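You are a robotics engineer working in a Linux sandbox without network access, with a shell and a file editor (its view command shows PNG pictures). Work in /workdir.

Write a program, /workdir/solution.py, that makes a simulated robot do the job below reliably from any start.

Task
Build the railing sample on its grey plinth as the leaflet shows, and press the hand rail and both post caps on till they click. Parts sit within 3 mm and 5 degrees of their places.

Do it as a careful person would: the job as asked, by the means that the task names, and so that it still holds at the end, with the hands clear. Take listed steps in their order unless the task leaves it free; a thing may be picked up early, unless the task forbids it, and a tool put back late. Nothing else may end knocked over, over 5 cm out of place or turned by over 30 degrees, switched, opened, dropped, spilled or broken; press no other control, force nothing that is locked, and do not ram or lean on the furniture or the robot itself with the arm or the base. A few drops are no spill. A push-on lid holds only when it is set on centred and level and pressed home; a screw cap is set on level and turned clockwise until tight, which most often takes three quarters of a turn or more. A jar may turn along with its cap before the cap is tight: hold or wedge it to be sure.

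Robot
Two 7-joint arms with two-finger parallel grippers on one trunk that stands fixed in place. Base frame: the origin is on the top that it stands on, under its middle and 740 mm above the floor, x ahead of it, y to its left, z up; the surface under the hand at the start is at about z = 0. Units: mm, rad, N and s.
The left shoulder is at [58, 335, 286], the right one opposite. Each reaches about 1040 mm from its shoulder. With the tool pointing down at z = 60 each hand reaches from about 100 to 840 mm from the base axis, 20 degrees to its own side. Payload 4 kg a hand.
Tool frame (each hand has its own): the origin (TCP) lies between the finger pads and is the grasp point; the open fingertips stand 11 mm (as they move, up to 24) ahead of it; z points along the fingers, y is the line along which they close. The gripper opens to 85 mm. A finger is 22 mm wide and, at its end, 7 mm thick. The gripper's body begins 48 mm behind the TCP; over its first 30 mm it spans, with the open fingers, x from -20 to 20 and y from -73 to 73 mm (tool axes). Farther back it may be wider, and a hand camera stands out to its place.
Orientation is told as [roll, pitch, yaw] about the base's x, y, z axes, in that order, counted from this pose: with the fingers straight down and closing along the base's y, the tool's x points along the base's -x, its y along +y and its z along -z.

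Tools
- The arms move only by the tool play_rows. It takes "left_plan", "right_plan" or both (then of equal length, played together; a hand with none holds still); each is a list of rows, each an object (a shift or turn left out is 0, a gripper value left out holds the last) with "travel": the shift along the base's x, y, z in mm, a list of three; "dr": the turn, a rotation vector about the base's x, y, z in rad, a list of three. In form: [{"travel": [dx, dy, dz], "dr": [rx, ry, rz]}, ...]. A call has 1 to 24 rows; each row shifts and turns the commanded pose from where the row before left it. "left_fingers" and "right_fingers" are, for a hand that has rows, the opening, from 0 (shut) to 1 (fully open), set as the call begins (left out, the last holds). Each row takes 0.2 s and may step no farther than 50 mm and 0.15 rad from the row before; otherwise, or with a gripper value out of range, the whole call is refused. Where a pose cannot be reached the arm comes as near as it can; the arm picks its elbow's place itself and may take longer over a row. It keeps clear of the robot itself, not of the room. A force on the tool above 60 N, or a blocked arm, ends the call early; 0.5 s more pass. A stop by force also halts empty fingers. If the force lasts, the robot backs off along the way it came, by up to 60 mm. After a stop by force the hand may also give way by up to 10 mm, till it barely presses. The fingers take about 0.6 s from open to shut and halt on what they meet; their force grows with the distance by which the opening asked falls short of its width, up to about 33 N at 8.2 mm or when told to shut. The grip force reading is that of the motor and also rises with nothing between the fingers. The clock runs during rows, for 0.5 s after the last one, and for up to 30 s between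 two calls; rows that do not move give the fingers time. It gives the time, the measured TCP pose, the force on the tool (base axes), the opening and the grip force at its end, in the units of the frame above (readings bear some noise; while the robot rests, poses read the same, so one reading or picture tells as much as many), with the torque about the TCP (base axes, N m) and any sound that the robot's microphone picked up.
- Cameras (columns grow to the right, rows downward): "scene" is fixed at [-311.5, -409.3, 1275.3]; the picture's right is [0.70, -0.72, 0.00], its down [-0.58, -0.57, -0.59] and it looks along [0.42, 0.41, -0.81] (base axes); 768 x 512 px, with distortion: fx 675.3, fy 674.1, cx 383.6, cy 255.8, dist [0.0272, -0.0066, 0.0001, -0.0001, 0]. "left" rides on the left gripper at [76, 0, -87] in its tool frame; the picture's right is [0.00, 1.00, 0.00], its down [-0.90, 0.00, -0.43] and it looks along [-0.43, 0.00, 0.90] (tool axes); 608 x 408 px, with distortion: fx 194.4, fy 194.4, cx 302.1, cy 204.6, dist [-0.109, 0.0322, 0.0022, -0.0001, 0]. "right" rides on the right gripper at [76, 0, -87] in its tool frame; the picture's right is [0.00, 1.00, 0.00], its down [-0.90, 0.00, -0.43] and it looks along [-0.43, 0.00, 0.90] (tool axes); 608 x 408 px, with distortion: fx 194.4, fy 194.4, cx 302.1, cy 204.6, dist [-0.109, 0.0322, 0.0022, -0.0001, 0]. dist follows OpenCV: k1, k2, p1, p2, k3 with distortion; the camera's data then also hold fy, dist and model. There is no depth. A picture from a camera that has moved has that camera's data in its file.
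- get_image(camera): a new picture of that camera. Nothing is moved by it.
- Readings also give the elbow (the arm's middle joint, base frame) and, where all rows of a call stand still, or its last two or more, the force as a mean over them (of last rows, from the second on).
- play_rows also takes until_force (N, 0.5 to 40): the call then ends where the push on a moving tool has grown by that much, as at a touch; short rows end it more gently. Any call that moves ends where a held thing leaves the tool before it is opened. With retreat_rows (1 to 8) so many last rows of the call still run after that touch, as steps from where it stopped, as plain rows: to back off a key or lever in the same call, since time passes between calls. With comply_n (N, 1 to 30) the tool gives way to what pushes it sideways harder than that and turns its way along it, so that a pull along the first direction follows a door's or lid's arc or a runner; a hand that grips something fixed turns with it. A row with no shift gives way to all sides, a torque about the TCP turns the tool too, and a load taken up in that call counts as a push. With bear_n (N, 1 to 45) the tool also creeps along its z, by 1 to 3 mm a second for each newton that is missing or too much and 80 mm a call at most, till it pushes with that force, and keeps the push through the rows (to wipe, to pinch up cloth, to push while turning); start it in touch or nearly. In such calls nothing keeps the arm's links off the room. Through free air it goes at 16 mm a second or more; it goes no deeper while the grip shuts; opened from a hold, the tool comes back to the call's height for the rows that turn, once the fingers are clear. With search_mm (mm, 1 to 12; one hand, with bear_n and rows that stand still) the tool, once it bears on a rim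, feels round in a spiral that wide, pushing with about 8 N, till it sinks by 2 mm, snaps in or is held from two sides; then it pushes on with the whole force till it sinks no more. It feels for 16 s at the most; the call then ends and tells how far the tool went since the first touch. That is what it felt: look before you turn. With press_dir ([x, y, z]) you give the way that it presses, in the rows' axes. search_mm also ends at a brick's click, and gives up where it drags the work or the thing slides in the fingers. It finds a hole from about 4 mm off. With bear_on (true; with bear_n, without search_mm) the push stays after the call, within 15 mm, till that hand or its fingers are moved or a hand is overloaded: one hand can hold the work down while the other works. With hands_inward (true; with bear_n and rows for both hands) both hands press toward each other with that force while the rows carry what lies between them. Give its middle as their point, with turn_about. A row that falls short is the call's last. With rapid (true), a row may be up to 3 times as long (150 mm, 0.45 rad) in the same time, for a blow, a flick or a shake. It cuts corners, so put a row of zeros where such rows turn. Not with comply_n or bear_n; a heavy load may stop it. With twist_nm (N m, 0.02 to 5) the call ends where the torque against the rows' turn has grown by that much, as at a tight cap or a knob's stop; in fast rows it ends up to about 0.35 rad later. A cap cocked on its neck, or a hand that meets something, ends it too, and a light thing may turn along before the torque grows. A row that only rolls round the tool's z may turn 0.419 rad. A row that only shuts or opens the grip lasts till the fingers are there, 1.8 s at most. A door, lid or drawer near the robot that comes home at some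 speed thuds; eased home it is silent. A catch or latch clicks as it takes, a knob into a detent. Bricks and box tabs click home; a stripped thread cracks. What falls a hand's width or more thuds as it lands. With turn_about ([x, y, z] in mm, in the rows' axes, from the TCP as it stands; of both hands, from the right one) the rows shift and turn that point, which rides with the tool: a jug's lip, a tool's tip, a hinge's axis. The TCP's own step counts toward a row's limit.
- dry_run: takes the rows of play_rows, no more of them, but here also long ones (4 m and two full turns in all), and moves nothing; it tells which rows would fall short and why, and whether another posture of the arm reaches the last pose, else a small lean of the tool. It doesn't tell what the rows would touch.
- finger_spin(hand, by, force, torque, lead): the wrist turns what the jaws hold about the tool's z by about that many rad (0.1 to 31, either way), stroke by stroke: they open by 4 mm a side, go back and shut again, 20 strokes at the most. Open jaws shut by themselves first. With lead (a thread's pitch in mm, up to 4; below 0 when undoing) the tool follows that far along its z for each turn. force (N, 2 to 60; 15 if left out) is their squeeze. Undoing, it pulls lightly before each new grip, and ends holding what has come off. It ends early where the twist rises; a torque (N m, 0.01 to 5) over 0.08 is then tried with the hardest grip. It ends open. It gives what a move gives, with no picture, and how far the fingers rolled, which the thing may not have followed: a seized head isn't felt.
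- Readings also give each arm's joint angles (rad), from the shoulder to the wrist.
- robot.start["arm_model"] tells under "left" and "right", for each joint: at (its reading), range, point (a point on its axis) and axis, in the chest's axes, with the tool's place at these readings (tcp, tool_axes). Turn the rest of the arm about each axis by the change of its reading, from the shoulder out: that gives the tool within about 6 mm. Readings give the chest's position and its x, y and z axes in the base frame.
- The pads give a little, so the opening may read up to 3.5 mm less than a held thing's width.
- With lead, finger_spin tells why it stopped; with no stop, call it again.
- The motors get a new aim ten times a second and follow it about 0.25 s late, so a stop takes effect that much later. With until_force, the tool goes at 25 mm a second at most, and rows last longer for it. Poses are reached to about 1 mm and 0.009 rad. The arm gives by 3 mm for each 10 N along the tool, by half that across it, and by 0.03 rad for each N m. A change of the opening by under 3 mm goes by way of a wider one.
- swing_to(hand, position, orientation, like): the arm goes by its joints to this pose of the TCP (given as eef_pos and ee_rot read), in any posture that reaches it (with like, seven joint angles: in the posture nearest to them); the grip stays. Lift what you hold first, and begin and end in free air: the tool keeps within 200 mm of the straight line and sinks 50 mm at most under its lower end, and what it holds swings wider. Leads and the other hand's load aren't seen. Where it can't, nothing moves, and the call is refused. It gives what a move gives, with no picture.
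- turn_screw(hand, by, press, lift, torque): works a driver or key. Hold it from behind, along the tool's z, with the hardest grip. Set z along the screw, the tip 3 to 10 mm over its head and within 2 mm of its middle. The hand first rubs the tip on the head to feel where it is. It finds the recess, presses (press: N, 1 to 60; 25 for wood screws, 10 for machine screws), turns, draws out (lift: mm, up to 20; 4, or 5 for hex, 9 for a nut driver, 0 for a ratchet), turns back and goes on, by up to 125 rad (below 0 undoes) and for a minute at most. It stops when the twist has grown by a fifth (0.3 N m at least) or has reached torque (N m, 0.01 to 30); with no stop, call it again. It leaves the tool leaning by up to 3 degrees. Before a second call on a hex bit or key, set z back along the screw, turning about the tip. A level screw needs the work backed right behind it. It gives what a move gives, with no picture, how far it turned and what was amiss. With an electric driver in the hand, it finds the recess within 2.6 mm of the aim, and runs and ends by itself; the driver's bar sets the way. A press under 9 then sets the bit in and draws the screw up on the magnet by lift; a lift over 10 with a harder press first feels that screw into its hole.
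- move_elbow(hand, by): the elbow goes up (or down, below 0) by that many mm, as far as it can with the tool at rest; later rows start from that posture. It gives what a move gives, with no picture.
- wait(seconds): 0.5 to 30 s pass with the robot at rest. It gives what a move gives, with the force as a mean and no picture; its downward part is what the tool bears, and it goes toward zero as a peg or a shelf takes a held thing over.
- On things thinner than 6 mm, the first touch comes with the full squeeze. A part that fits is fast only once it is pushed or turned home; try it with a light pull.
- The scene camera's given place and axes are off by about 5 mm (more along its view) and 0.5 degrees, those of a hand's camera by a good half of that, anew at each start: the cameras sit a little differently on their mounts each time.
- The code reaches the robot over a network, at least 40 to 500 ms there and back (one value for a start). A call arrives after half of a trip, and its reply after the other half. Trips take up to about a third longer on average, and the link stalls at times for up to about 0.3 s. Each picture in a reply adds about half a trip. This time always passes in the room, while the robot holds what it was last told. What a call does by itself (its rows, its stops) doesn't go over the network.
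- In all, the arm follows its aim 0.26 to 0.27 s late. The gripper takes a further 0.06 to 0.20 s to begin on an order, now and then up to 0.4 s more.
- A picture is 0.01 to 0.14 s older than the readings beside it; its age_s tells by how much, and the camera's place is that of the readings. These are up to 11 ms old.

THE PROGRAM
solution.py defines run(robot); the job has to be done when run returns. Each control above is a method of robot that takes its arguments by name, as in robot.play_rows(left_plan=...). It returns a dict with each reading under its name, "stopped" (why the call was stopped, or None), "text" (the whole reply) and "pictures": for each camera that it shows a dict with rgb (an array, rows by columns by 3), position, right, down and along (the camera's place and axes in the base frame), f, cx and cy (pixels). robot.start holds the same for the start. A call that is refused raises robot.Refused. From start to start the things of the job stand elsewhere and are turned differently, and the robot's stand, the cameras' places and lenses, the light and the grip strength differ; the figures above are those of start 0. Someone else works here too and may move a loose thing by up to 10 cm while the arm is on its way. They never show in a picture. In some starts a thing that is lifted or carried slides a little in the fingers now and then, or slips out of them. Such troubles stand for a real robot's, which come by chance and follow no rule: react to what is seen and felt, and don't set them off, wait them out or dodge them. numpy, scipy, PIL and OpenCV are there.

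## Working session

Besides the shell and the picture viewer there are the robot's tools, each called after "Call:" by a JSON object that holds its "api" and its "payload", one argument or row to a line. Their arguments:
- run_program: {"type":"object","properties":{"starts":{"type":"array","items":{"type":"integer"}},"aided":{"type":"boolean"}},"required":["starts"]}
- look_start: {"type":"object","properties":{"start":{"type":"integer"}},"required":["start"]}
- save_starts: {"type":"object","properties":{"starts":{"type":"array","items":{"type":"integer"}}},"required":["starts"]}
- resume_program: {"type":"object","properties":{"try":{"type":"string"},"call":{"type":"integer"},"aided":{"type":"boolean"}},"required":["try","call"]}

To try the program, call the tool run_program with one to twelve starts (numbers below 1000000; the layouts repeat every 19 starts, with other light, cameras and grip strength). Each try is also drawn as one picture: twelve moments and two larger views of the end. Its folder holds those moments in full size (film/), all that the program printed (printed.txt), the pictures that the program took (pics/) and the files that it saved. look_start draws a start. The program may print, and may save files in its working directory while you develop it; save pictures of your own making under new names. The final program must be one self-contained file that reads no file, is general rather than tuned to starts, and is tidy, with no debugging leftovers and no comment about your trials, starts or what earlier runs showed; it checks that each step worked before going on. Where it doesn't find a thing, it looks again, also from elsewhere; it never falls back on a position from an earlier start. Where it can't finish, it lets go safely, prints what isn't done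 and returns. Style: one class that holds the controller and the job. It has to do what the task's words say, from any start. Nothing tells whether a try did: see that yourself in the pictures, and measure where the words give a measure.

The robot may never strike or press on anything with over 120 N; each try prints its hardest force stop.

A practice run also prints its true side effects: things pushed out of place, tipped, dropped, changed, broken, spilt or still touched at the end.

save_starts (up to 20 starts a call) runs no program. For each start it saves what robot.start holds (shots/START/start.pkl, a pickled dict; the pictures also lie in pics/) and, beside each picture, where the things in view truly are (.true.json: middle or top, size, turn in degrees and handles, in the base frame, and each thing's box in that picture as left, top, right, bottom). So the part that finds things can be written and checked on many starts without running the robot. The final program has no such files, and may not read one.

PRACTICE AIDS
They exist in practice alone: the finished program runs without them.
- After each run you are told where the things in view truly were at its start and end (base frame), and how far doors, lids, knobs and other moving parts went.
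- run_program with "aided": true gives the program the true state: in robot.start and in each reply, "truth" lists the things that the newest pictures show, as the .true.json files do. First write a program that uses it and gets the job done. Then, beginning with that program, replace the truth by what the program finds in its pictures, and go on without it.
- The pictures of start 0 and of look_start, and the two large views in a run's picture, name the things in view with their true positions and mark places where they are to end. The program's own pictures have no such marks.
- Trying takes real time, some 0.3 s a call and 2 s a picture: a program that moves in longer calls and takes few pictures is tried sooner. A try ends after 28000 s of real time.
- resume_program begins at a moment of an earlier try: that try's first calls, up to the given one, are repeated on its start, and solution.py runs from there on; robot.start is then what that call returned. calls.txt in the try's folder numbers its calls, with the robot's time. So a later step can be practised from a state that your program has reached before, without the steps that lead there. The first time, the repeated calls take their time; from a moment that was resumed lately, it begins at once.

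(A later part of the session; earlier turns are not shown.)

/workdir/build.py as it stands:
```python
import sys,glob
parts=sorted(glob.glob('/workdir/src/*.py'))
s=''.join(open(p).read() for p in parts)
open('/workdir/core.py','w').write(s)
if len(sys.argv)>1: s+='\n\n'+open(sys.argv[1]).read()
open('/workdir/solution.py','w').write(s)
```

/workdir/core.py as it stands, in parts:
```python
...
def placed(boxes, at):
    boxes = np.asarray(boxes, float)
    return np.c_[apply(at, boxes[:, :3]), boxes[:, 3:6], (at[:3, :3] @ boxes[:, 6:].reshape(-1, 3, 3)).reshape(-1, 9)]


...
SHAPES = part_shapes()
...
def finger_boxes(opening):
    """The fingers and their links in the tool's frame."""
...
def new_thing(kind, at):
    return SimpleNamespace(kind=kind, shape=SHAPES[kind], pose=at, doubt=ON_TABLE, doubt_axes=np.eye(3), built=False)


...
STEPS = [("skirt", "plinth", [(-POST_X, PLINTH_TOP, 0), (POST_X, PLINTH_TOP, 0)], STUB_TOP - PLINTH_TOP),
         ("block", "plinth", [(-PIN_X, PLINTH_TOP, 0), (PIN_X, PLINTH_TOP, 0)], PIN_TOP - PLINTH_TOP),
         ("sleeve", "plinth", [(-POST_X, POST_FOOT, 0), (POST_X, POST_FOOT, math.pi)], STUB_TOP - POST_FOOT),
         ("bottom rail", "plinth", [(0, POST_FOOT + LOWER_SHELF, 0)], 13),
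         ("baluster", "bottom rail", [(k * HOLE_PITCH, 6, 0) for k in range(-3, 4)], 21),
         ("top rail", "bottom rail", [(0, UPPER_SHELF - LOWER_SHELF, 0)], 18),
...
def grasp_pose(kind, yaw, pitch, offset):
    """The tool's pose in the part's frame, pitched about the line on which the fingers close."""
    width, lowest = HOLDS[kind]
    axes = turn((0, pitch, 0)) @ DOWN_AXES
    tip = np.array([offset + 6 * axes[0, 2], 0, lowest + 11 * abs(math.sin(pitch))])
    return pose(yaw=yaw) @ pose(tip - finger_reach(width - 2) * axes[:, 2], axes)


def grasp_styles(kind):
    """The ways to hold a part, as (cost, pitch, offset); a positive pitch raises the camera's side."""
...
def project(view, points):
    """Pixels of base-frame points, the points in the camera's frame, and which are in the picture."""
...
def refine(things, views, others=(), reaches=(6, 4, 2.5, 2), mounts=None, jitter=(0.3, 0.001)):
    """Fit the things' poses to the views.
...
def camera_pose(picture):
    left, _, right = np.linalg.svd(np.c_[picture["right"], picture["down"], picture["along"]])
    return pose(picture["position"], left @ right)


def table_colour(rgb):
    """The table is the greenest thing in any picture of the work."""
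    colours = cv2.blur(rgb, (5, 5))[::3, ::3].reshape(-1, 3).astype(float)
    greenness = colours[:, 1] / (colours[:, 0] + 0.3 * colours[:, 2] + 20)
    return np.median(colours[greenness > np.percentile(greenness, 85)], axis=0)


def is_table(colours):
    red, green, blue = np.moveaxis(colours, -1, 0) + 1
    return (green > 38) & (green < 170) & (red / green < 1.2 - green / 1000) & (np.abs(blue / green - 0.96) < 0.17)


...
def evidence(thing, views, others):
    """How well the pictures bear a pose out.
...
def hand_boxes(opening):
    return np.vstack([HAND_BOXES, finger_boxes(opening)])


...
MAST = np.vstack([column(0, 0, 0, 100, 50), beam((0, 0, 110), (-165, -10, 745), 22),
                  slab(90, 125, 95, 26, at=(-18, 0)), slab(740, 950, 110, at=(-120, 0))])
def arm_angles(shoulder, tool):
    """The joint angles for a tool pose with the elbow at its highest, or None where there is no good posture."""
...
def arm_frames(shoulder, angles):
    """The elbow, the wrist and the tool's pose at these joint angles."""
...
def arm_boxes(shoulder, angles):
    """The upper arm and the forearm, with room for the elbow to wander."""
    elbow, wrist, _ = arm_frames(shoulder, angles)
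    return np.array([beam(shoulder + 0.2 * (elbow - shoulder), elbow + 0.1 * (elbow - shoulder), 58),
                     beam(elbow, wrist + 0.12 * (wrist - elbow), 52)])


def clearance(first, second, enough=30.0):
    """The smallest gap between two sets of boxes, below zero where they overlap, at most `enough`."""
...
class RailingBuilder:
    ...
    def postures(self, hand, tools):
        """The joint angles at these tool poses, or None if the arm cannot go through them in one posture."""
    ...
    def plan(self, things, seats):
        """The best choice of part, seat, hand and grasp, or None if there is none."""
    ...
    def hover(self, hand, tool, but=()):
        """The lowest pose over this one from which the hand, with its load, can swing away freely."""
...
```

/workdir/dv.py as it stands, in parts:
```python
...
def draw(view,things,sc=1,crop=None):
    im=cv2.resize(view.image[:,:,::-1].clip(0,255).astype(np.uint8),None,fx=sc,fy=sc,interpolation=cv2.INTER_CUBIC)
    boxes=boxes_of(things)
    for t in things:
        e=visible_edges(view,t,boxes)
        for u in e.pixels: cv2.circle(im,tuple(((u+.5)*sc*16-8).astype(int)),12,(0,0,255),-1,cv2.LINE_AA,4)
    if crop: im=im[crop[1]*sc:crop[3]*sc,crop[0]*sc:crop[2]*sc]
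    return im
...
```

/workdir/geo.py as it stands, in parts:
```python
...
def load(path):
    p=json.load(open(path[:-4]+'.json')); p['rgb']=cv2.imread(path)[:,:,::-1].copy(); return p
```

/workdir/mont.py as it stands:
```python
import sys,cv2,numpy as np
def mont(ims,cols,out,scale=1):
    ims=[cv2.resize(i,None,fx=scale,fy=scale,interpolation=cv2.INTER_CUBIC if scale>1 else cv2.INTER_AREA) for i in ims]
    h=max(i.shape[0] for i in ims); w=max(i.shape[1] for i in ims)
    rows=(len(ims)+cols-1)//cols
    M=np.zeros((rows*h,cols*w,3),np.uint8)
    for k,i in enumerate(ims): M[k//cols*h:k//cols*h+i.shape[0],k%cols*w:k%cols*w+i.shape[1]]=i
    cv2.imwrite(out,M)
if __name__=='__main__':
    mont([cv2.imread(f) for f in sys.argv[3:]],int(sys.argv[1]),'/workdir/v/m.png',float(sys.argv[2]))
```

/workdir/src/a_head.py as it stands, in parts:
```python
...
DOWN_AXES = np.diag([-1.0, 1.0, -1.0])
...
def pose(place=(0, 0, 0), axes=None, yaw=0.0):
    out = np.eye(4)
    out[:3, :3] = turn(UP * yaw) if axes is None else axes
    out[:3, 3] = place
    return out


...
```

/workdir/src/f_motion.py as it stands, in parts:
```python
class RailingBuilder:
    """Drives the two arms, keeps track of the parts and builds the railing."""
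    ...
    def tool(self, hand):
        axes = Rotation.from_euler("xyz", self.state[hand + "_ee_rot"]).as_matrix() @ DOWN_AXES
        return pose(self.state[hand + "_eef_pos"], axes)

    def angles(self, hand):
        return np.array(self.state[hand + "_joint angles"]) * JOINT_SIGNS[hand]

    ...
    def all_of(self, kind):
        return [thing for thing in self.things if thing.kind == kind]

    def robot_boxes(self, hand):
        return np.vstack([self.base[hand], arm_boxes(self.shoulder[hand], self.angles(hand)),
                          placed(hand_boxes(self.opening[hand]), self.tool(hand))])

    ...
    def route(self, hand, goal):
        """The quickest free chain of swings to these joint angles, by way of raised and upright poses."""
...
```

View /workdir/v/m.png

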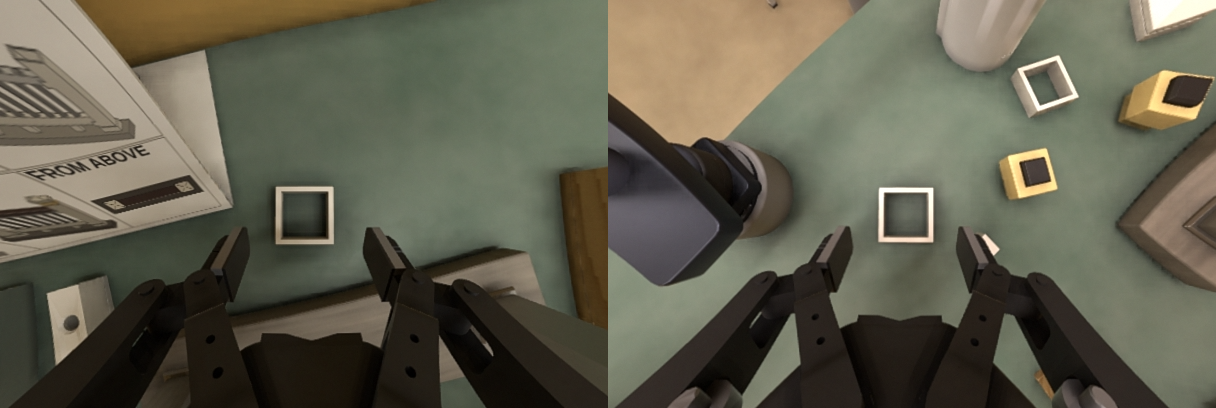

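View /workdir/runs/009_start0/film.png

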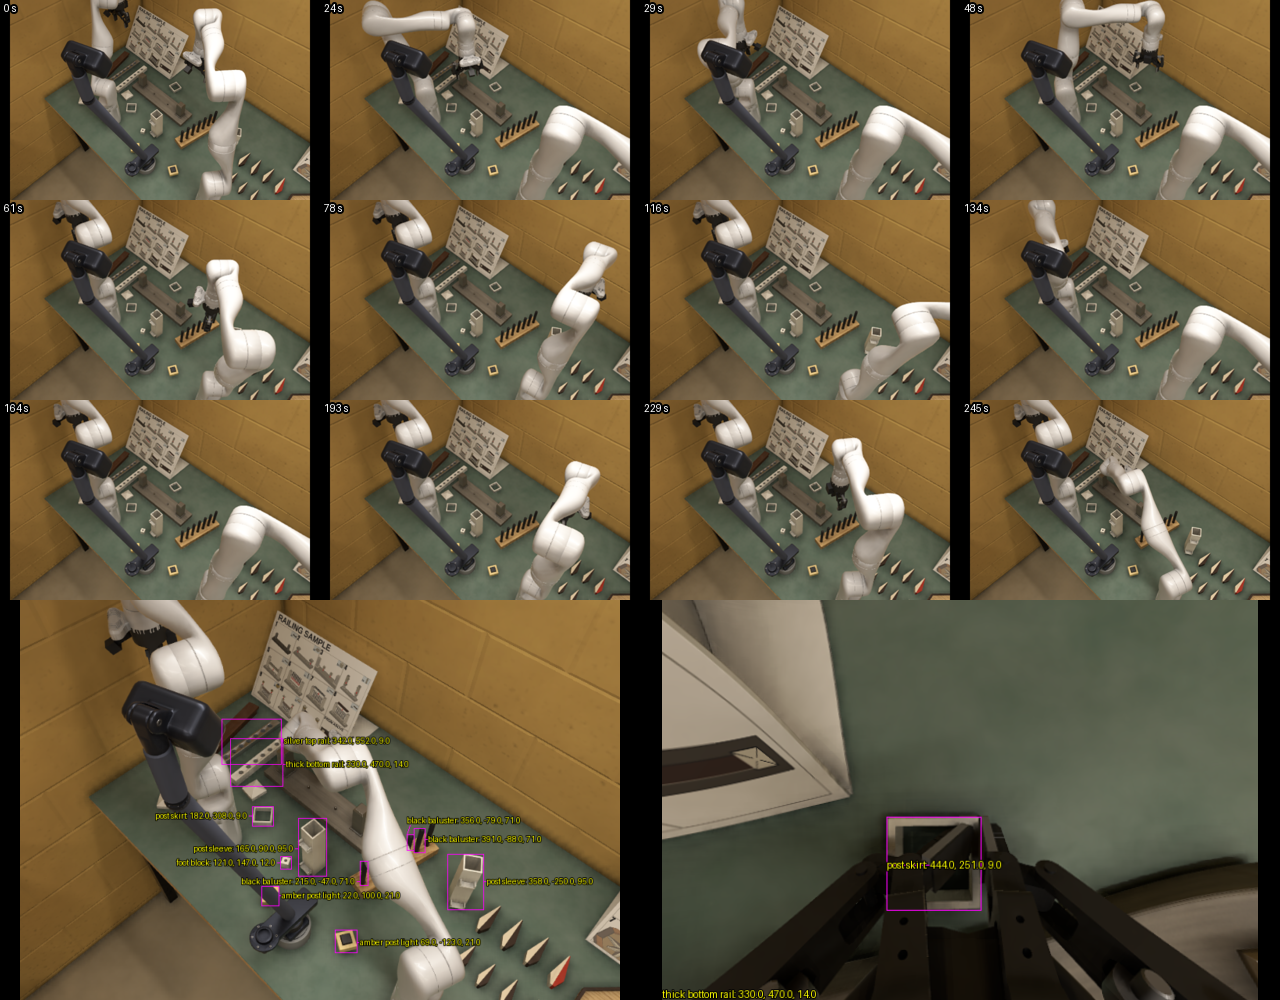

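```bash
cd /workdir && cat runs/009_start6/pics/040_right.json; head -c 900 runs/009_start6/calls.txt | tail -c 500; tail -3 runs/009_start6/calls.txt | cut -c1-200; cat >> dv.py <<'E'
import glob,os
def picview(path,camera=None,own=None):
    j=json.load(open(path[:-4]+'.json')); rgb=cv2.imread(path)[:,:,::-1].copy()
    im=rgb*(100/table_colour(rgb)); t=im[::2,::2][is_table(im[::2,::2])]
    if len(t)>1500: im*=100/np.median(t,0)
    return SimpleNamespace(hand=path.split('_')[-1][:-4],camera=camera_pose(j) if camera is None else camera,image=im.astype(np.float32),own_boxes=np.zeros((0,15)) if own is None else own,dist=np.array(j['dist']),focal=np.array([j['f'],j['fy']]),centre=np.array([j['cx'],j['cy']]))
def fitviews(run):
    F=pickle.load(open(f'runs/{run}/fits.pkl','rb')); P=[(p,np.array(json.load(open(p[:-4]+'.json'))['position'])) for p in sorted(glob.glob(f'runs/{run}/pics/*.png')) if 'scene' not in p]
    out=[]
    for n,kind,cam,own,T in F:
        c=[(np.linalg.norm(x-cam[:3,3]),abs(int(os.path.basename(p)[:3])-n),p) for p,x in P]
        p=min(c)[2]
        out.append((n,kind,picview(p,cam,own),[new_thing(k,a) for k,a in T]))
    return out
E
python - <<'E'
from dv import *
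ims=[]
for run in('009_start6','009_start0'):
    n,kind,v,T=fitviews(run)[-1]
    t=min([t for t in T if t.kind=='skirt'],key=lambda t:np.linalg.norm(t.pose[:3,3]-v.camera[:3,3]))
    refine([t],[v],[x for x in T if x is not t])
    u=project(v,t.pose[:3,3][None])[0][0].astype(int); c=(u[0]-40,u[1]-40,u[0]+40,u[1]+40)
    ims+=[draw(v,[],5,c) if 0 else cv2.resize(v.image[c[1]:c[3],c[0]:c[2],::-1].clip(0,255).astype(np.uint8),None,fx=5,fy=5,interpolation=cv2.INTER_CUBIC),draw(v,[t],5,c)]
    print(evidence(t,[v],[]))
mont(ims,4,'v/m.png',0.8)
E
```

```text
{"position": [144.9, 108.6, 210.2], "right": [0.729, 0.6845, 0.0009], "down": [0.6835, -0.7279, -0.055], "along": [-0.037, 0.0408, -0.9985], "f": 194.4, "cx": 302.1, "cy": 204.6, "fy": 194.4, "dist": [-0.109, 0.0322, 0.0022, -0.0001, 0], "model": "radial", "age_s": 0.041}0.9 s swing_to
6 21.1 s get_image
7 23.4 s swing_to
8 23.6 s get_image
9 28.5 s swing_to
10 28.6 s get_image
11 30.9 s swing_to
12 31.1 s get_image
13 34.0 s swing_to
14 34.1 s get_image
15 41.4 s swing_to
16 41.6 s get_image
17 44.5 s swing_to
18 44.7 s get_image
19 47.2 s swing_to
20 47.5 s get_image
21 50.0 s swing_to
22 50.2 s get_image
23 52.6 s swing_to
24 52.8 s get_image
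25 85.5 s swing_to
26 90.0 s swing_to
27 91.0 s play_rows
28 97.5 s swing_to
29 101.3 s swing_to
30 101.4 s get_image
28 97.5 s swing_to
29 101.3 s swing_to
30 101.4 s get_image
namespace(merit=np.float64(0.4036266417740337), seen=np.float64(109.61809761716052), support=np.float64(0.5893876691894961), gaps=np.float64(0.37152205483092493), colour=array([130.58, 116.36, 125.35]))
namespace(merit=np.float64(0.6896901898019314), seen=np.float64(118.99342659827349), support=np.float64(0.6896901898019314), gaps=np.float64(0.0), colour=array([182.21, 153.19, 159.2 ]))
```

View /workdir/v/m.png

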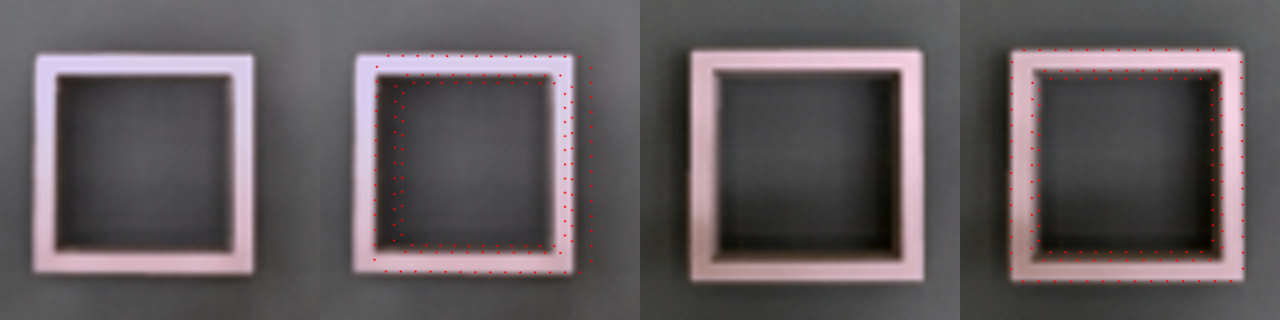

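```bash
cd /workdir && cat > x_noise.py <<'E'
import pickle
def run(robot):
    out=[]; rng=np.random.default_rng(1); cmd=np.zeros(3)
    robot.play_rows(right_plan=[{"travel":[0,0,-10]}]*4)
    for k in range(22):
        d=[0,0,0] if k%5==4 else rng.normal(0,1,3)*(0.6 if k<12 else 6)
        rows=[{"travel":list(map(float,d))}]+([{}]*3 if k%2 else [])
        r=robot.play_rows(right_plan=rows); cmd=cmd+d
        p=robot.get_image(camera='right')
        out.append((cmd.copy(),r['right_eef_pos'],r['right_ee_rot'],p.get('right_eef_pos'),p['pictures']['right'],len(rows),r['right_joint angles']))
    pickle.dump(out,open('noise.pkl','wb'))
E
python build.py x_noise.py
```

```text
(no output)
```

Call:
{"api": "resume_program", "payload": {
  "try": "009_start6",
  "call": 30
}}

```text
start 6: the program ran to its end; ended at 132 s after 45 calls; force stops 0; side effects: none; picture: runs/010_start6/film.png
truly, at the start (base frame, mm): post skirt middle [161.0, 331.0, 9.0], turned -115.0 degrees; post sleeve middle [541.0, 185.0, 95.0], turned 163.0 degrees; foot block middle [92.0, 476.0, 12.0], turned 57.0 degrees; amber post light middle [210.0, 225.0, 21.0], turned 56.0 degrees; post skirt middle [147.0, 107.0, 9.0], turned -137.0 degrees; post sleeve middle [522.0, 421.0, 95.0], turned -160.0 degrees; foot block middle [228.0, 136.0, 12.0], turned -92.0 degrees; amber post light middle [268.0, 397.0, 21.0], turned -155.0 degrees; thick bottom rail middle [335.0, 717.0, 14.0], turned 6.0 degrees; silver top rail middle [397.0, 792.0, 9.0], turned -1.0 degrees; black baluster middle [406.0, 99.0, 71.0], turned -100.0 degrees; black baluster middle [441.0, 93.0, 71.0], turned -100.0 degrees; black baluster middle [477.0, 87.0, 71.0], turned -100.0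 degrees; black baluster middle [512.0, 80.0, 71.0], turned -100.0 degrees; black baluster middle [548.0, 74.0, 71.0], turned -100.0 degrees; black baluster middle [583.0, 67.0, 71.0], turned -100.0 degrees
truly, at the end (base frame, mm): post skirt middle [161.0, 331.0, 9.0], turned -115.0 degrees; post sleeve middle [541.0, 185.0, 95.0], turned 163.0 degrees; foot block middle [92.0, 476.0, 12.0], turned 57.0 degrees; amber post light middle [210.0, 225.0, 21.0], turned 56.0 degrees; post skirt middle [149.0, 50.0, 9.0], turned -142.0 degrees; post sleeve middle [522.0, 421.0, 95.0], turned -160.0 degrees; foot block middle [228.0, 136.0, 12.0], turned -92.0 degrees; amber post light middle [268.0, 397.0, 21.0], turned -155.0 degrees; thick bottom rail middle [335.0, 717.0, 14.0], turned 6.0 degrees; silver top rail middle [397.0, 792.0, 9.0], turned -1.0 degrees; black baluster middle [406.0, 99.0, 71.0], turned -100.0 degrees; black baluster middle [441.0, 93.0, 71.0], turned -100.0 degrees; black baluster middle [477.0, 87.0, 71.0], turned -100.0 degrees; black baluster middle [512.0, 80.0, 71.0], turned -100.0 degrees; black baluster middle [548.0, 74.0, 71.0], turned -100.0 degrees; black baluster middle [583.0, 67.0, 71.0], turned -100.0 degrees
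```

```bash
cd /workdir && python - <<'E'
from dv import *
O=pickle.load(open('runs/010_start6/noise.pkl','rb'))
# true motion from picture: align plan views of the table plane
def view(p):
    return SimpleNamespace(camera=camera_pose(p),image=p['rgb'].astype(np.float32),dist=p['dist'],focal=np.array([p['f'],p['fy']]),centre=np.array([p['cx'],p['cy']]))
V=[view(o[4]) for o in O]
T=[new_thing('skirt',pose((149,50,0),yaw=math.radians(-142))),new_thing('light',pose((210,225,0),yaw=math.radians(56))),new_thing('skirt',pose((161,331,0),yaw=math.radians(-115)))]
for v,o in zip(V,O):
    v.hand='right'; v.image=v.image*(100/table_colour(o[4]['rgb'])).astype(np.float32); v.own_boxes=placed(finger_boxes(72),pose(o[1],Rotation.from_euler('xyz',o[2]).as_matrix()@DOWN_AXES))
refine(T,V,reaches=(6,4,3,2),jitter=(0.5,0.001)); 
tot=refine(T,V,reaches=(3,2,2),jitter=(1.5,0.0003))
sh=tot[len(T):len(T)+len(V),:3]
p0=np.mean([np.array(o[1])-o[0] for o in O],0); r0=np.mean([o[2] for o in O],0)
for v,o,s in zip(V,O,sh):
    print(o[5],'cmd',o[0],'meas-cmd',np.array(o[1])-o[0]-p0,'rot',(np.array(o[2])-r0)*1000,'campos-cmd',np.array(o[4]['position'])-o[0]-np.mean([np.array(x[4]['position'])-x[0] for x in O],0),'vision corr',v.camera[:3,:3]@(s-sh.mean(0)))
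print(O[0][1],O[0][3])
E
```

```text
1 cmd [0.21 0.49 0.2 ] meas-cmd [-0.12  0.48  0.85] rot [ 1.18 -0.09 -0.09] campos-cmd [-0.27  0.49  0.86] vision corr [-0.04 -0.12  0.19]
4 cmd [-0.57  1.04  0.47] meas-cmd [-0.04  0.54  0.58] rot [-0.82 -0.09 -0.09] campos-cmd [0.02 0.75 0.49] vision corr [ 0.   -0.09 -0.16]
1 cmd [-0.9   1.38  0.68] meas-cmd [0.28 0.19 0.26] rot [-0.82 -0.09 -0.09] campos-cmd [0.34 0.4  0.17] vision corr [ 0.01 -0.06 -0.09]
4 cmd [-0.72  1.4   1.01] meas-cmd [ 0.11  0.17 -0.07] rot [-0.82 -0.09 -0.09] campos-cmd [ 0.16  0.39 -0.16] vision corr [ 0.02 -0.11 -0.1 ]
1 cmd [-0.72  1.4   1.01] meas-cmd [ 0.11  0.17 -0.07] rot [-0.82 -0.09 -0.09] campos-cmd [ 0.16  0.39 -0.06] vision corr [ 0.   -0.08 -0.2 ]
4 cmd [-1.16  1.3   0.72] meas-cmd [0.55 0.27 0.22] rot [-0.82 -0.09 -0.09] campos-cmd [0.6  0.48 0.13] vision corr [ 0.01 -0.04 -0.18]
1 cmd [-0.8   1.33  0.55] meas-cmd [-0.51 -0.35  0.3 ] rot [-0.82 -0.09 -0.09] campos-cmd [-0.76 -0.44  0.41] vision corr [ 0.22  0.04 -0.27]
4 cmd [-1.27  1.17  0.55] meas-cmd [-0.14 -0.2   0.39] rot [-0.82 -0.09 -0.09] campos-cmd [-0.29 -0.19  0.4 ] vision corr [ 0.19  0.04 -0.37]
1 cmd [-1.44  1.95  1.16] meas-cmd [ 0.32  0.62 -0.21] rot [ 1.18 -0.09  1.91] campos-cmd [-0.02 -0.06 -0.5 ] vision corr [ 0.08 -0.14  0.09]
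4 cmd [-1.44  1.95  1.16] meas-cmd [ 0.22 -0.08 -0.31] rot [ 0.18 -0.09 -0.09] campos-cmd [ 0.18 -0.06 -0.2 ] vision corr [ 0.2  -0.18  0.1 ]
1 cmd [-3.06  0.82  1.05] meas-cmd [-0.25  0.46 -0.31] rot [ 0.18 -0.09 -0.09] campos-cmd [-0.4   0.37 -0.1 ] vision corr [ 0.21  0.06 -0.09]
4 cmd [-3.32  0.94  1.18] meas-cmd [ 0.1   0.33 -0.44] rot [ 0.18 -0.09 -0.09] campos-cmd [-0.14  0.24 -0.33] vision corr [ 0.29  0.08 -0.02]
1 cmd [ 9.39 -5.73 -1.08] meas-cmd [-0.2   0.8   0.23] rot [ 1.18  1.91 -0.09] campos-cmd [-0.05  0.81 -0.16] vision corr [-0.19  0.31 -0.14]
4 cmd [21.65 -1.85  2.9 ] meas-cmd [-0.86 -0.58 -0.45] rot [ 0.18 -0.09 -0.09] campos-cmd [-0.91 -0.57 -0.34] vision corr [-0.21  0.45 -0.07]
1 cmd [21.65 -1.85  2.9 ] meas-cmd [-0.86 -0.58 -0.35] rot [ 0.18 -0.09 -0.09] campos-cmd [-0.91 -0.57 -0.24] vision corr [-0.19  0.46 -0.02]
4 cmd [ 18.56 -11.74   3.9 ] meas-cmd [ 0.22 -1.19 -0.55] rot [ 0.18 -0.09 -0.09] campos-cmd [ 0.38 -1.18 -0.55] vision corr [-0.31  0.03  0.57]
1 cmd [ 19.22 -19.1   -0.2 ] meas-cmd [-0.13 -0.73  0.44] rot [ 0.18 -0.09 -0.09] campos-cmd [ 0.02 -0.71  0.05] vision corr [-0.16 -0.25  0.36]
4 cmd [ 18.78 -24.77  -0.79] meas-cmd [0.   0.24 0.13] rot [ 0.18 -0.09 -0.09] campos-cmd [0.16 0.46 0.34] vision corr [-0.22 -0.25  0.26]
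1 cmd [ 19.36 -24.55  -3.83] meas-cmd [ 0.13 -0.27 -0.33] rot [ 0.18 -0.09 -0.09] campos-cmd [ 0.28 -0.46 -0.12] vision corr [ 0.06 -0.07  0.08]
4 cmd [ 19.36 -24.55  -3.83] meas-cmd [ 0.33 -0.27 -0.23] rot [ 0.18 -0.09 -0.09] campos-cmd [ 0.28 -0.46 -0.02] vision corr [ 0.1  -0.07  0.12]
1 cmd [ 22.92 -19.21  -1.9 ] meas-cmd [0.47 0.08 0.15] rot [ 0.18 -0.09 -0.09] campos-cmd [0.72 0.1  0.36] vision corr [-0.04 -0.14 -0.17]
4 cmd [ 18.01 -14.82  -4.91] meas-cmd [ 0.28 -0.11 -0.24] rot [ 0.18 -0.09 -0.09] campos-cmd [ 0.43 -0.19 -0.44] vision corr [-0.04  0.13  0.12]
[163.0, 90.3, 58.0] None
```

```bash
cd /workdir && grep -B8 REFUSED runs/009_start2/log.txt | cut -c1-200; cat > x_t.py <<'E'
def show(r,h='right'):
    known=[k for k in r if k!='text']
    print(r['clock'],r[h+'_eef_pos'],r[h+'_ee_rot'],r[h+'_contact_force'],r[h+'_width'],[l for l in r['text'].split('\n') if l.split(':')[0] not in known or 'stop' in l])
def run(robot):
    print([k for k in robot.start])
    r=robot.play_rows(right_plan=[{}],bear_n=8,search_mm=3,press_dir=[0,0,-1]); show(r)
    r=robot.play_rows(right_plan=[{'travel':[0,0,-2]}]*10,until_force=8); show(r)
    r=robot.play_rows(right_plan=[{}],right_fingers=0.7); show(r)
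    r=robot.play_rows(right_plan=[{'travel':[0,0,20]}]*3); show(r)
E
python build.py x_t.py
```

```text
  #150 287s play_ r right_fingers=0.7058823529411765 d=[0 0 0] n=1 -> [387.7 -78.1 213.4] F [-1.2 -0.2  0. ] w 60.4 
  #151 289s play_ r d=[ 0.  0. 70.] n=6 -> [388.1 -79.  283.9] F [-0.8 -0.9 -0.6] w 60.4 
  #152 get_image right
   fit sleeve True [-1.8  1.7 -0.7] [0.3 0.8 0.1] sup 0.66 gaps 0.00 seen 76
DONE sleeve off seat [-1.4  1.7  1.8] [ 0.2  0.8 -0.1] clicked False
PICK #152 sleeve left [  88.1 -198.9    0. ] pitch 0.0 open 60 cpu 50
  #153 291s play_ l left_fingers=0.7058823529411765 d=[0 0 0] n=1 -> [235.3 425.8 449.9] F [-0.2 -0.7  0.3] w 60.4 
  #154 296s swing l  -> [296.8 289.6 279.7] F [-0.8 -0.5  0.2] w 60.4 
  REFUSED swing_to it found no way there; nothing moved
```

Call:
{"api": "resume_program", "payload": {
  "try": "009_start7",
  "call": 165
}}

```text
start 7: the program ran to its end; ended at 316 s after 4 calls; force stops 0; side effects: none; picture: runs/011_start7/film.png
truly, at the start (base frame, mm): post skirt middle [258.0, 113.0, 9.0], turned -80.0 degrees; post sleeve middle [607.0, -251.0, 95.0], turned 164.0 degrees; foot block middle [517.0, -133.0, 12.0], turned -71.0 degrees; amber post light middle [241.0, -70.0, 21.0], turned 180.0 degrees; post skirt middle [503.0, -22.0, 9.0], turned -21.0 degrees; post sleeve middle [635.0, -392.0, 95.0], turned -21.0 degrees; foot block middle [256.0, -225.0, 12.0], turned -118.0 degrees; amber post light middle [186.0, -215.0, 21.0], turned -168.0 degrees; thick bottom rail middle [383.0, 220.0, 14.0], turned 8.0 degrees; silver top rail middle [390.0, 323.0, 9.0], turned 0.0 degrees; black baluster middle [267.0, -379.0, 71.0], turned -88.0 degrees; black baluster middle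 [303.0, -377.0, 71.0], turned -88.0 degrees; black baluster middle [339.0, -376.0, 71.0], turned -88.0 degrees; black baluster middle [375.0, -374.0, 71.0], turned -88.0 degrees; black baluster middle [411.0, -373.0, 71.0], turned -88.0 degrees; black baluster middle [447.0, -371.0, 71.0], turned -88.0 degrees
truly, at the end (base frame, mm): post skirt middle [386.0, -180.0, 37.0], turned 180.0 degrees; post sleeve middle [387.0, 113.0, 127.0], turned -90.0 degrees; foot block middle [386.0, -85.0, 40.0], turned -90.0 degrees; amber post light middle [241.0, -70.0, 21.0], turned 180.0 degrees; post skirt middle [386.0, 120.0, 37.0], turned 0.0 degrees; post sleeve middle [387.0, -173.0, 127.0], turned 90.0 degrees; foot block middle [386.0, 25.0, 40.0], turned -90.0 degrees; amber post light middle [186.0, -215.0, 21.0], turned -168.0 degrees; thick bottom rail middle [383.0, 220.0, 14.0], turned 8.0 degrees; silver top rail middle [390.0, 323.0, 9.0], turned 0.0 degrees; black baluster middle [267.0, -379.0, 71.0], turned -88.0 degrees; black baluster middle [303.0, -377.0, 71.0], turned -88.0 degrees; black baluster middle [339.0, -376.0, 71.0], turned -88.0 degrees; black baluster middle [375.0, -374.0, 71.0], turned -88.0 degrees; black baluster middle [411.0, -373.0, 71.0], turned -88.0 degrees; black baluster middle [447.0, -371.0, 71.0], turned -88.0 degrees
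['stopped', 'text', 'clock', 'left_eef_pos', 'left_ee_rot', 'left_contact_force', 'left_ft_torque', 'left_width', 'left_grip_force', 'left_joint angles', 'left_elbow', 'right_eef_pos', 'right_ee_rot', 'right_contact_force', 'right_ft_torque', 'right_width', 'right_grip_force', 'right_joint angles', 'right_elbow', "right joints allow a turn about the tool's z of", 'chest position', 'chest axes', 'stopped in row 7 (right hand)', 'pictures', 'arm_model']
311.9 [386.8, -179.3, 212.0] [0.003, 0.0, 3.134] [0.1, -0.5, 0.8] 43.7 ['stopped in row 1 (right hand): it sank and bears again, or is held from two sides; the commanded pose is now the measured one']
313.3 [386.8, -179.4, 212.0] [0.003, 0.0, 3.134] [0.2, -0.4, -0.3] 43.7 ["stopped in row 4 (right hand): the force on the tool changed by as much as was asked; the commanded pose now lies on the row's line, as far along as the tool got"]
314.5 [386.8, -179.4, 212.0] [0.003, 0.0, 3.134] [-0.1, 0.0, 0.0] 58.9 []
315.8 [386.4, -179.4, 273.0] [0.002, 0.001, 3.134] [0.3, -0.8, -0.1] 58.9 []
```

```bash
cd /workdir && cat >> dv.py <<'E'
def loadb(path):
    b=RailingBuilder.__new__(RailingBuilder); vars(b).update(pickle.load(open(path,'rb')))
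    for t in b.things: t.shape=SHAPES[t.kind]
    return b
E
python - <<'E'
from dv import *
b=loadb('runs/009_start2/state_152.pkl')
seats=b.seats(*STEPS[2]); 
T=[t for t in b.all_of('sleeve') if not t.built]
p=b.plan(T,[seats[1]]) ; print(p.hand,p.cost,p.pick.chain, p.pick.grasp)
hand='left'; b.opening['left']=60
above=b.hover(hand,p.pick.tools[0]); goal=arm_angles(b.shoulder[hand],above); print(above[:3,3])
R=b.route(hand,goal); print(R, b.angles('right'),b.tool('right')[:3,3])
for a in np.linspace(R[0],R[-1],8):
    hb=placed(hand_boxes(60),arm_frames(b.shoulder[hand],a)[2]); ab=arm_boxes(b.shoulder[hand],a)
    print(arm_frames(b.shoulder[hand],a)[2][:3,3],[round(clearance(x,y,200)) for x in (hb,ab) for y in (MAST,b.robot_boxes('right'))])
for cost,pitch,off in grasp_styles('sleeve'):
    print(pitch,[b.postures('right',[T[0].pose@grasp_pose('sleeve',y*math.pi/2,pitch,off)]) is not None for y in range(4)])
E
grep -n "swing r" runs/009_start2/log.txt | tail -3 | cut -c1-100
```

```text
left 1.464413278846338 [array([-1.52,  0.57,  0.  ,  1.27,  0.  ,  1.31, -1.21]), array([-1.52,  0.63,  0.  ,  1.4 ,  0.  ,  1.12, -1.21])] [[  0.     1.     0.     0.  ]
 [  1.    -0.     0.     0.  ]
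 [  0.     0.    -1.   180.37]
 [  0.     0.     0.     1.  ]]
[  88.09 -198.94  430.37]
[array([-0.17, -0.13,  0.  ,  2.07,  0.  ,  1.2 , -1.34]), array([-1.52,  0.59,  0.  ,  0.65,  0.  ,  1.91, -1.21])] [ 0.66  0.27 -0.01  1.62 -0.    1.25  0.65] [388.1 -79.  283.9]
[296.78 290.1  280.  ] [200, 200, 171, 200]
[334.02 226.91 313.29] [200, 168, 173, 162]
[351.45 150.2  343.08] [200, 95, 166, 101]
[345.5   66.3  369.07] [200, 15, 151, 37]
[314.57 -17.64 390.99] [200, -25, 128, 2]
[259.26 -94.26 408.62] [200, -47, 99, -32]
[ 182.23 -156.65  421.79] [154, -52, 64, -46]
[  88.09 -198.94  430.37] [79, -64, 36, -44]
0 [False, False, False, False]
0.2 [False, False, False, True]
-0.2 [True, True, False, False]
0.4 [False, True, False, True]
-0.4 [True, True, False, True]
0.6 [False, True, False, True]
0.8 [False, False, False, False]
-0.6 [True, True, False, True]
-0.8 [True, True, False, True]
160:  #130 249s swing r  -> [ 604.2 -102.2  249.2] F [ 0.4 -1.   0. ] w 60.0 
172:  #140 264s swing r  -> [ 415.2 -144.9  400.6] F [ 1.3  0.6 -1.6] w 44.1 
173:  #141 271s swing r  -> [386.7 -78.8 324.6] F [ 0.1 -0.7 -0.5] w 44.1 
```

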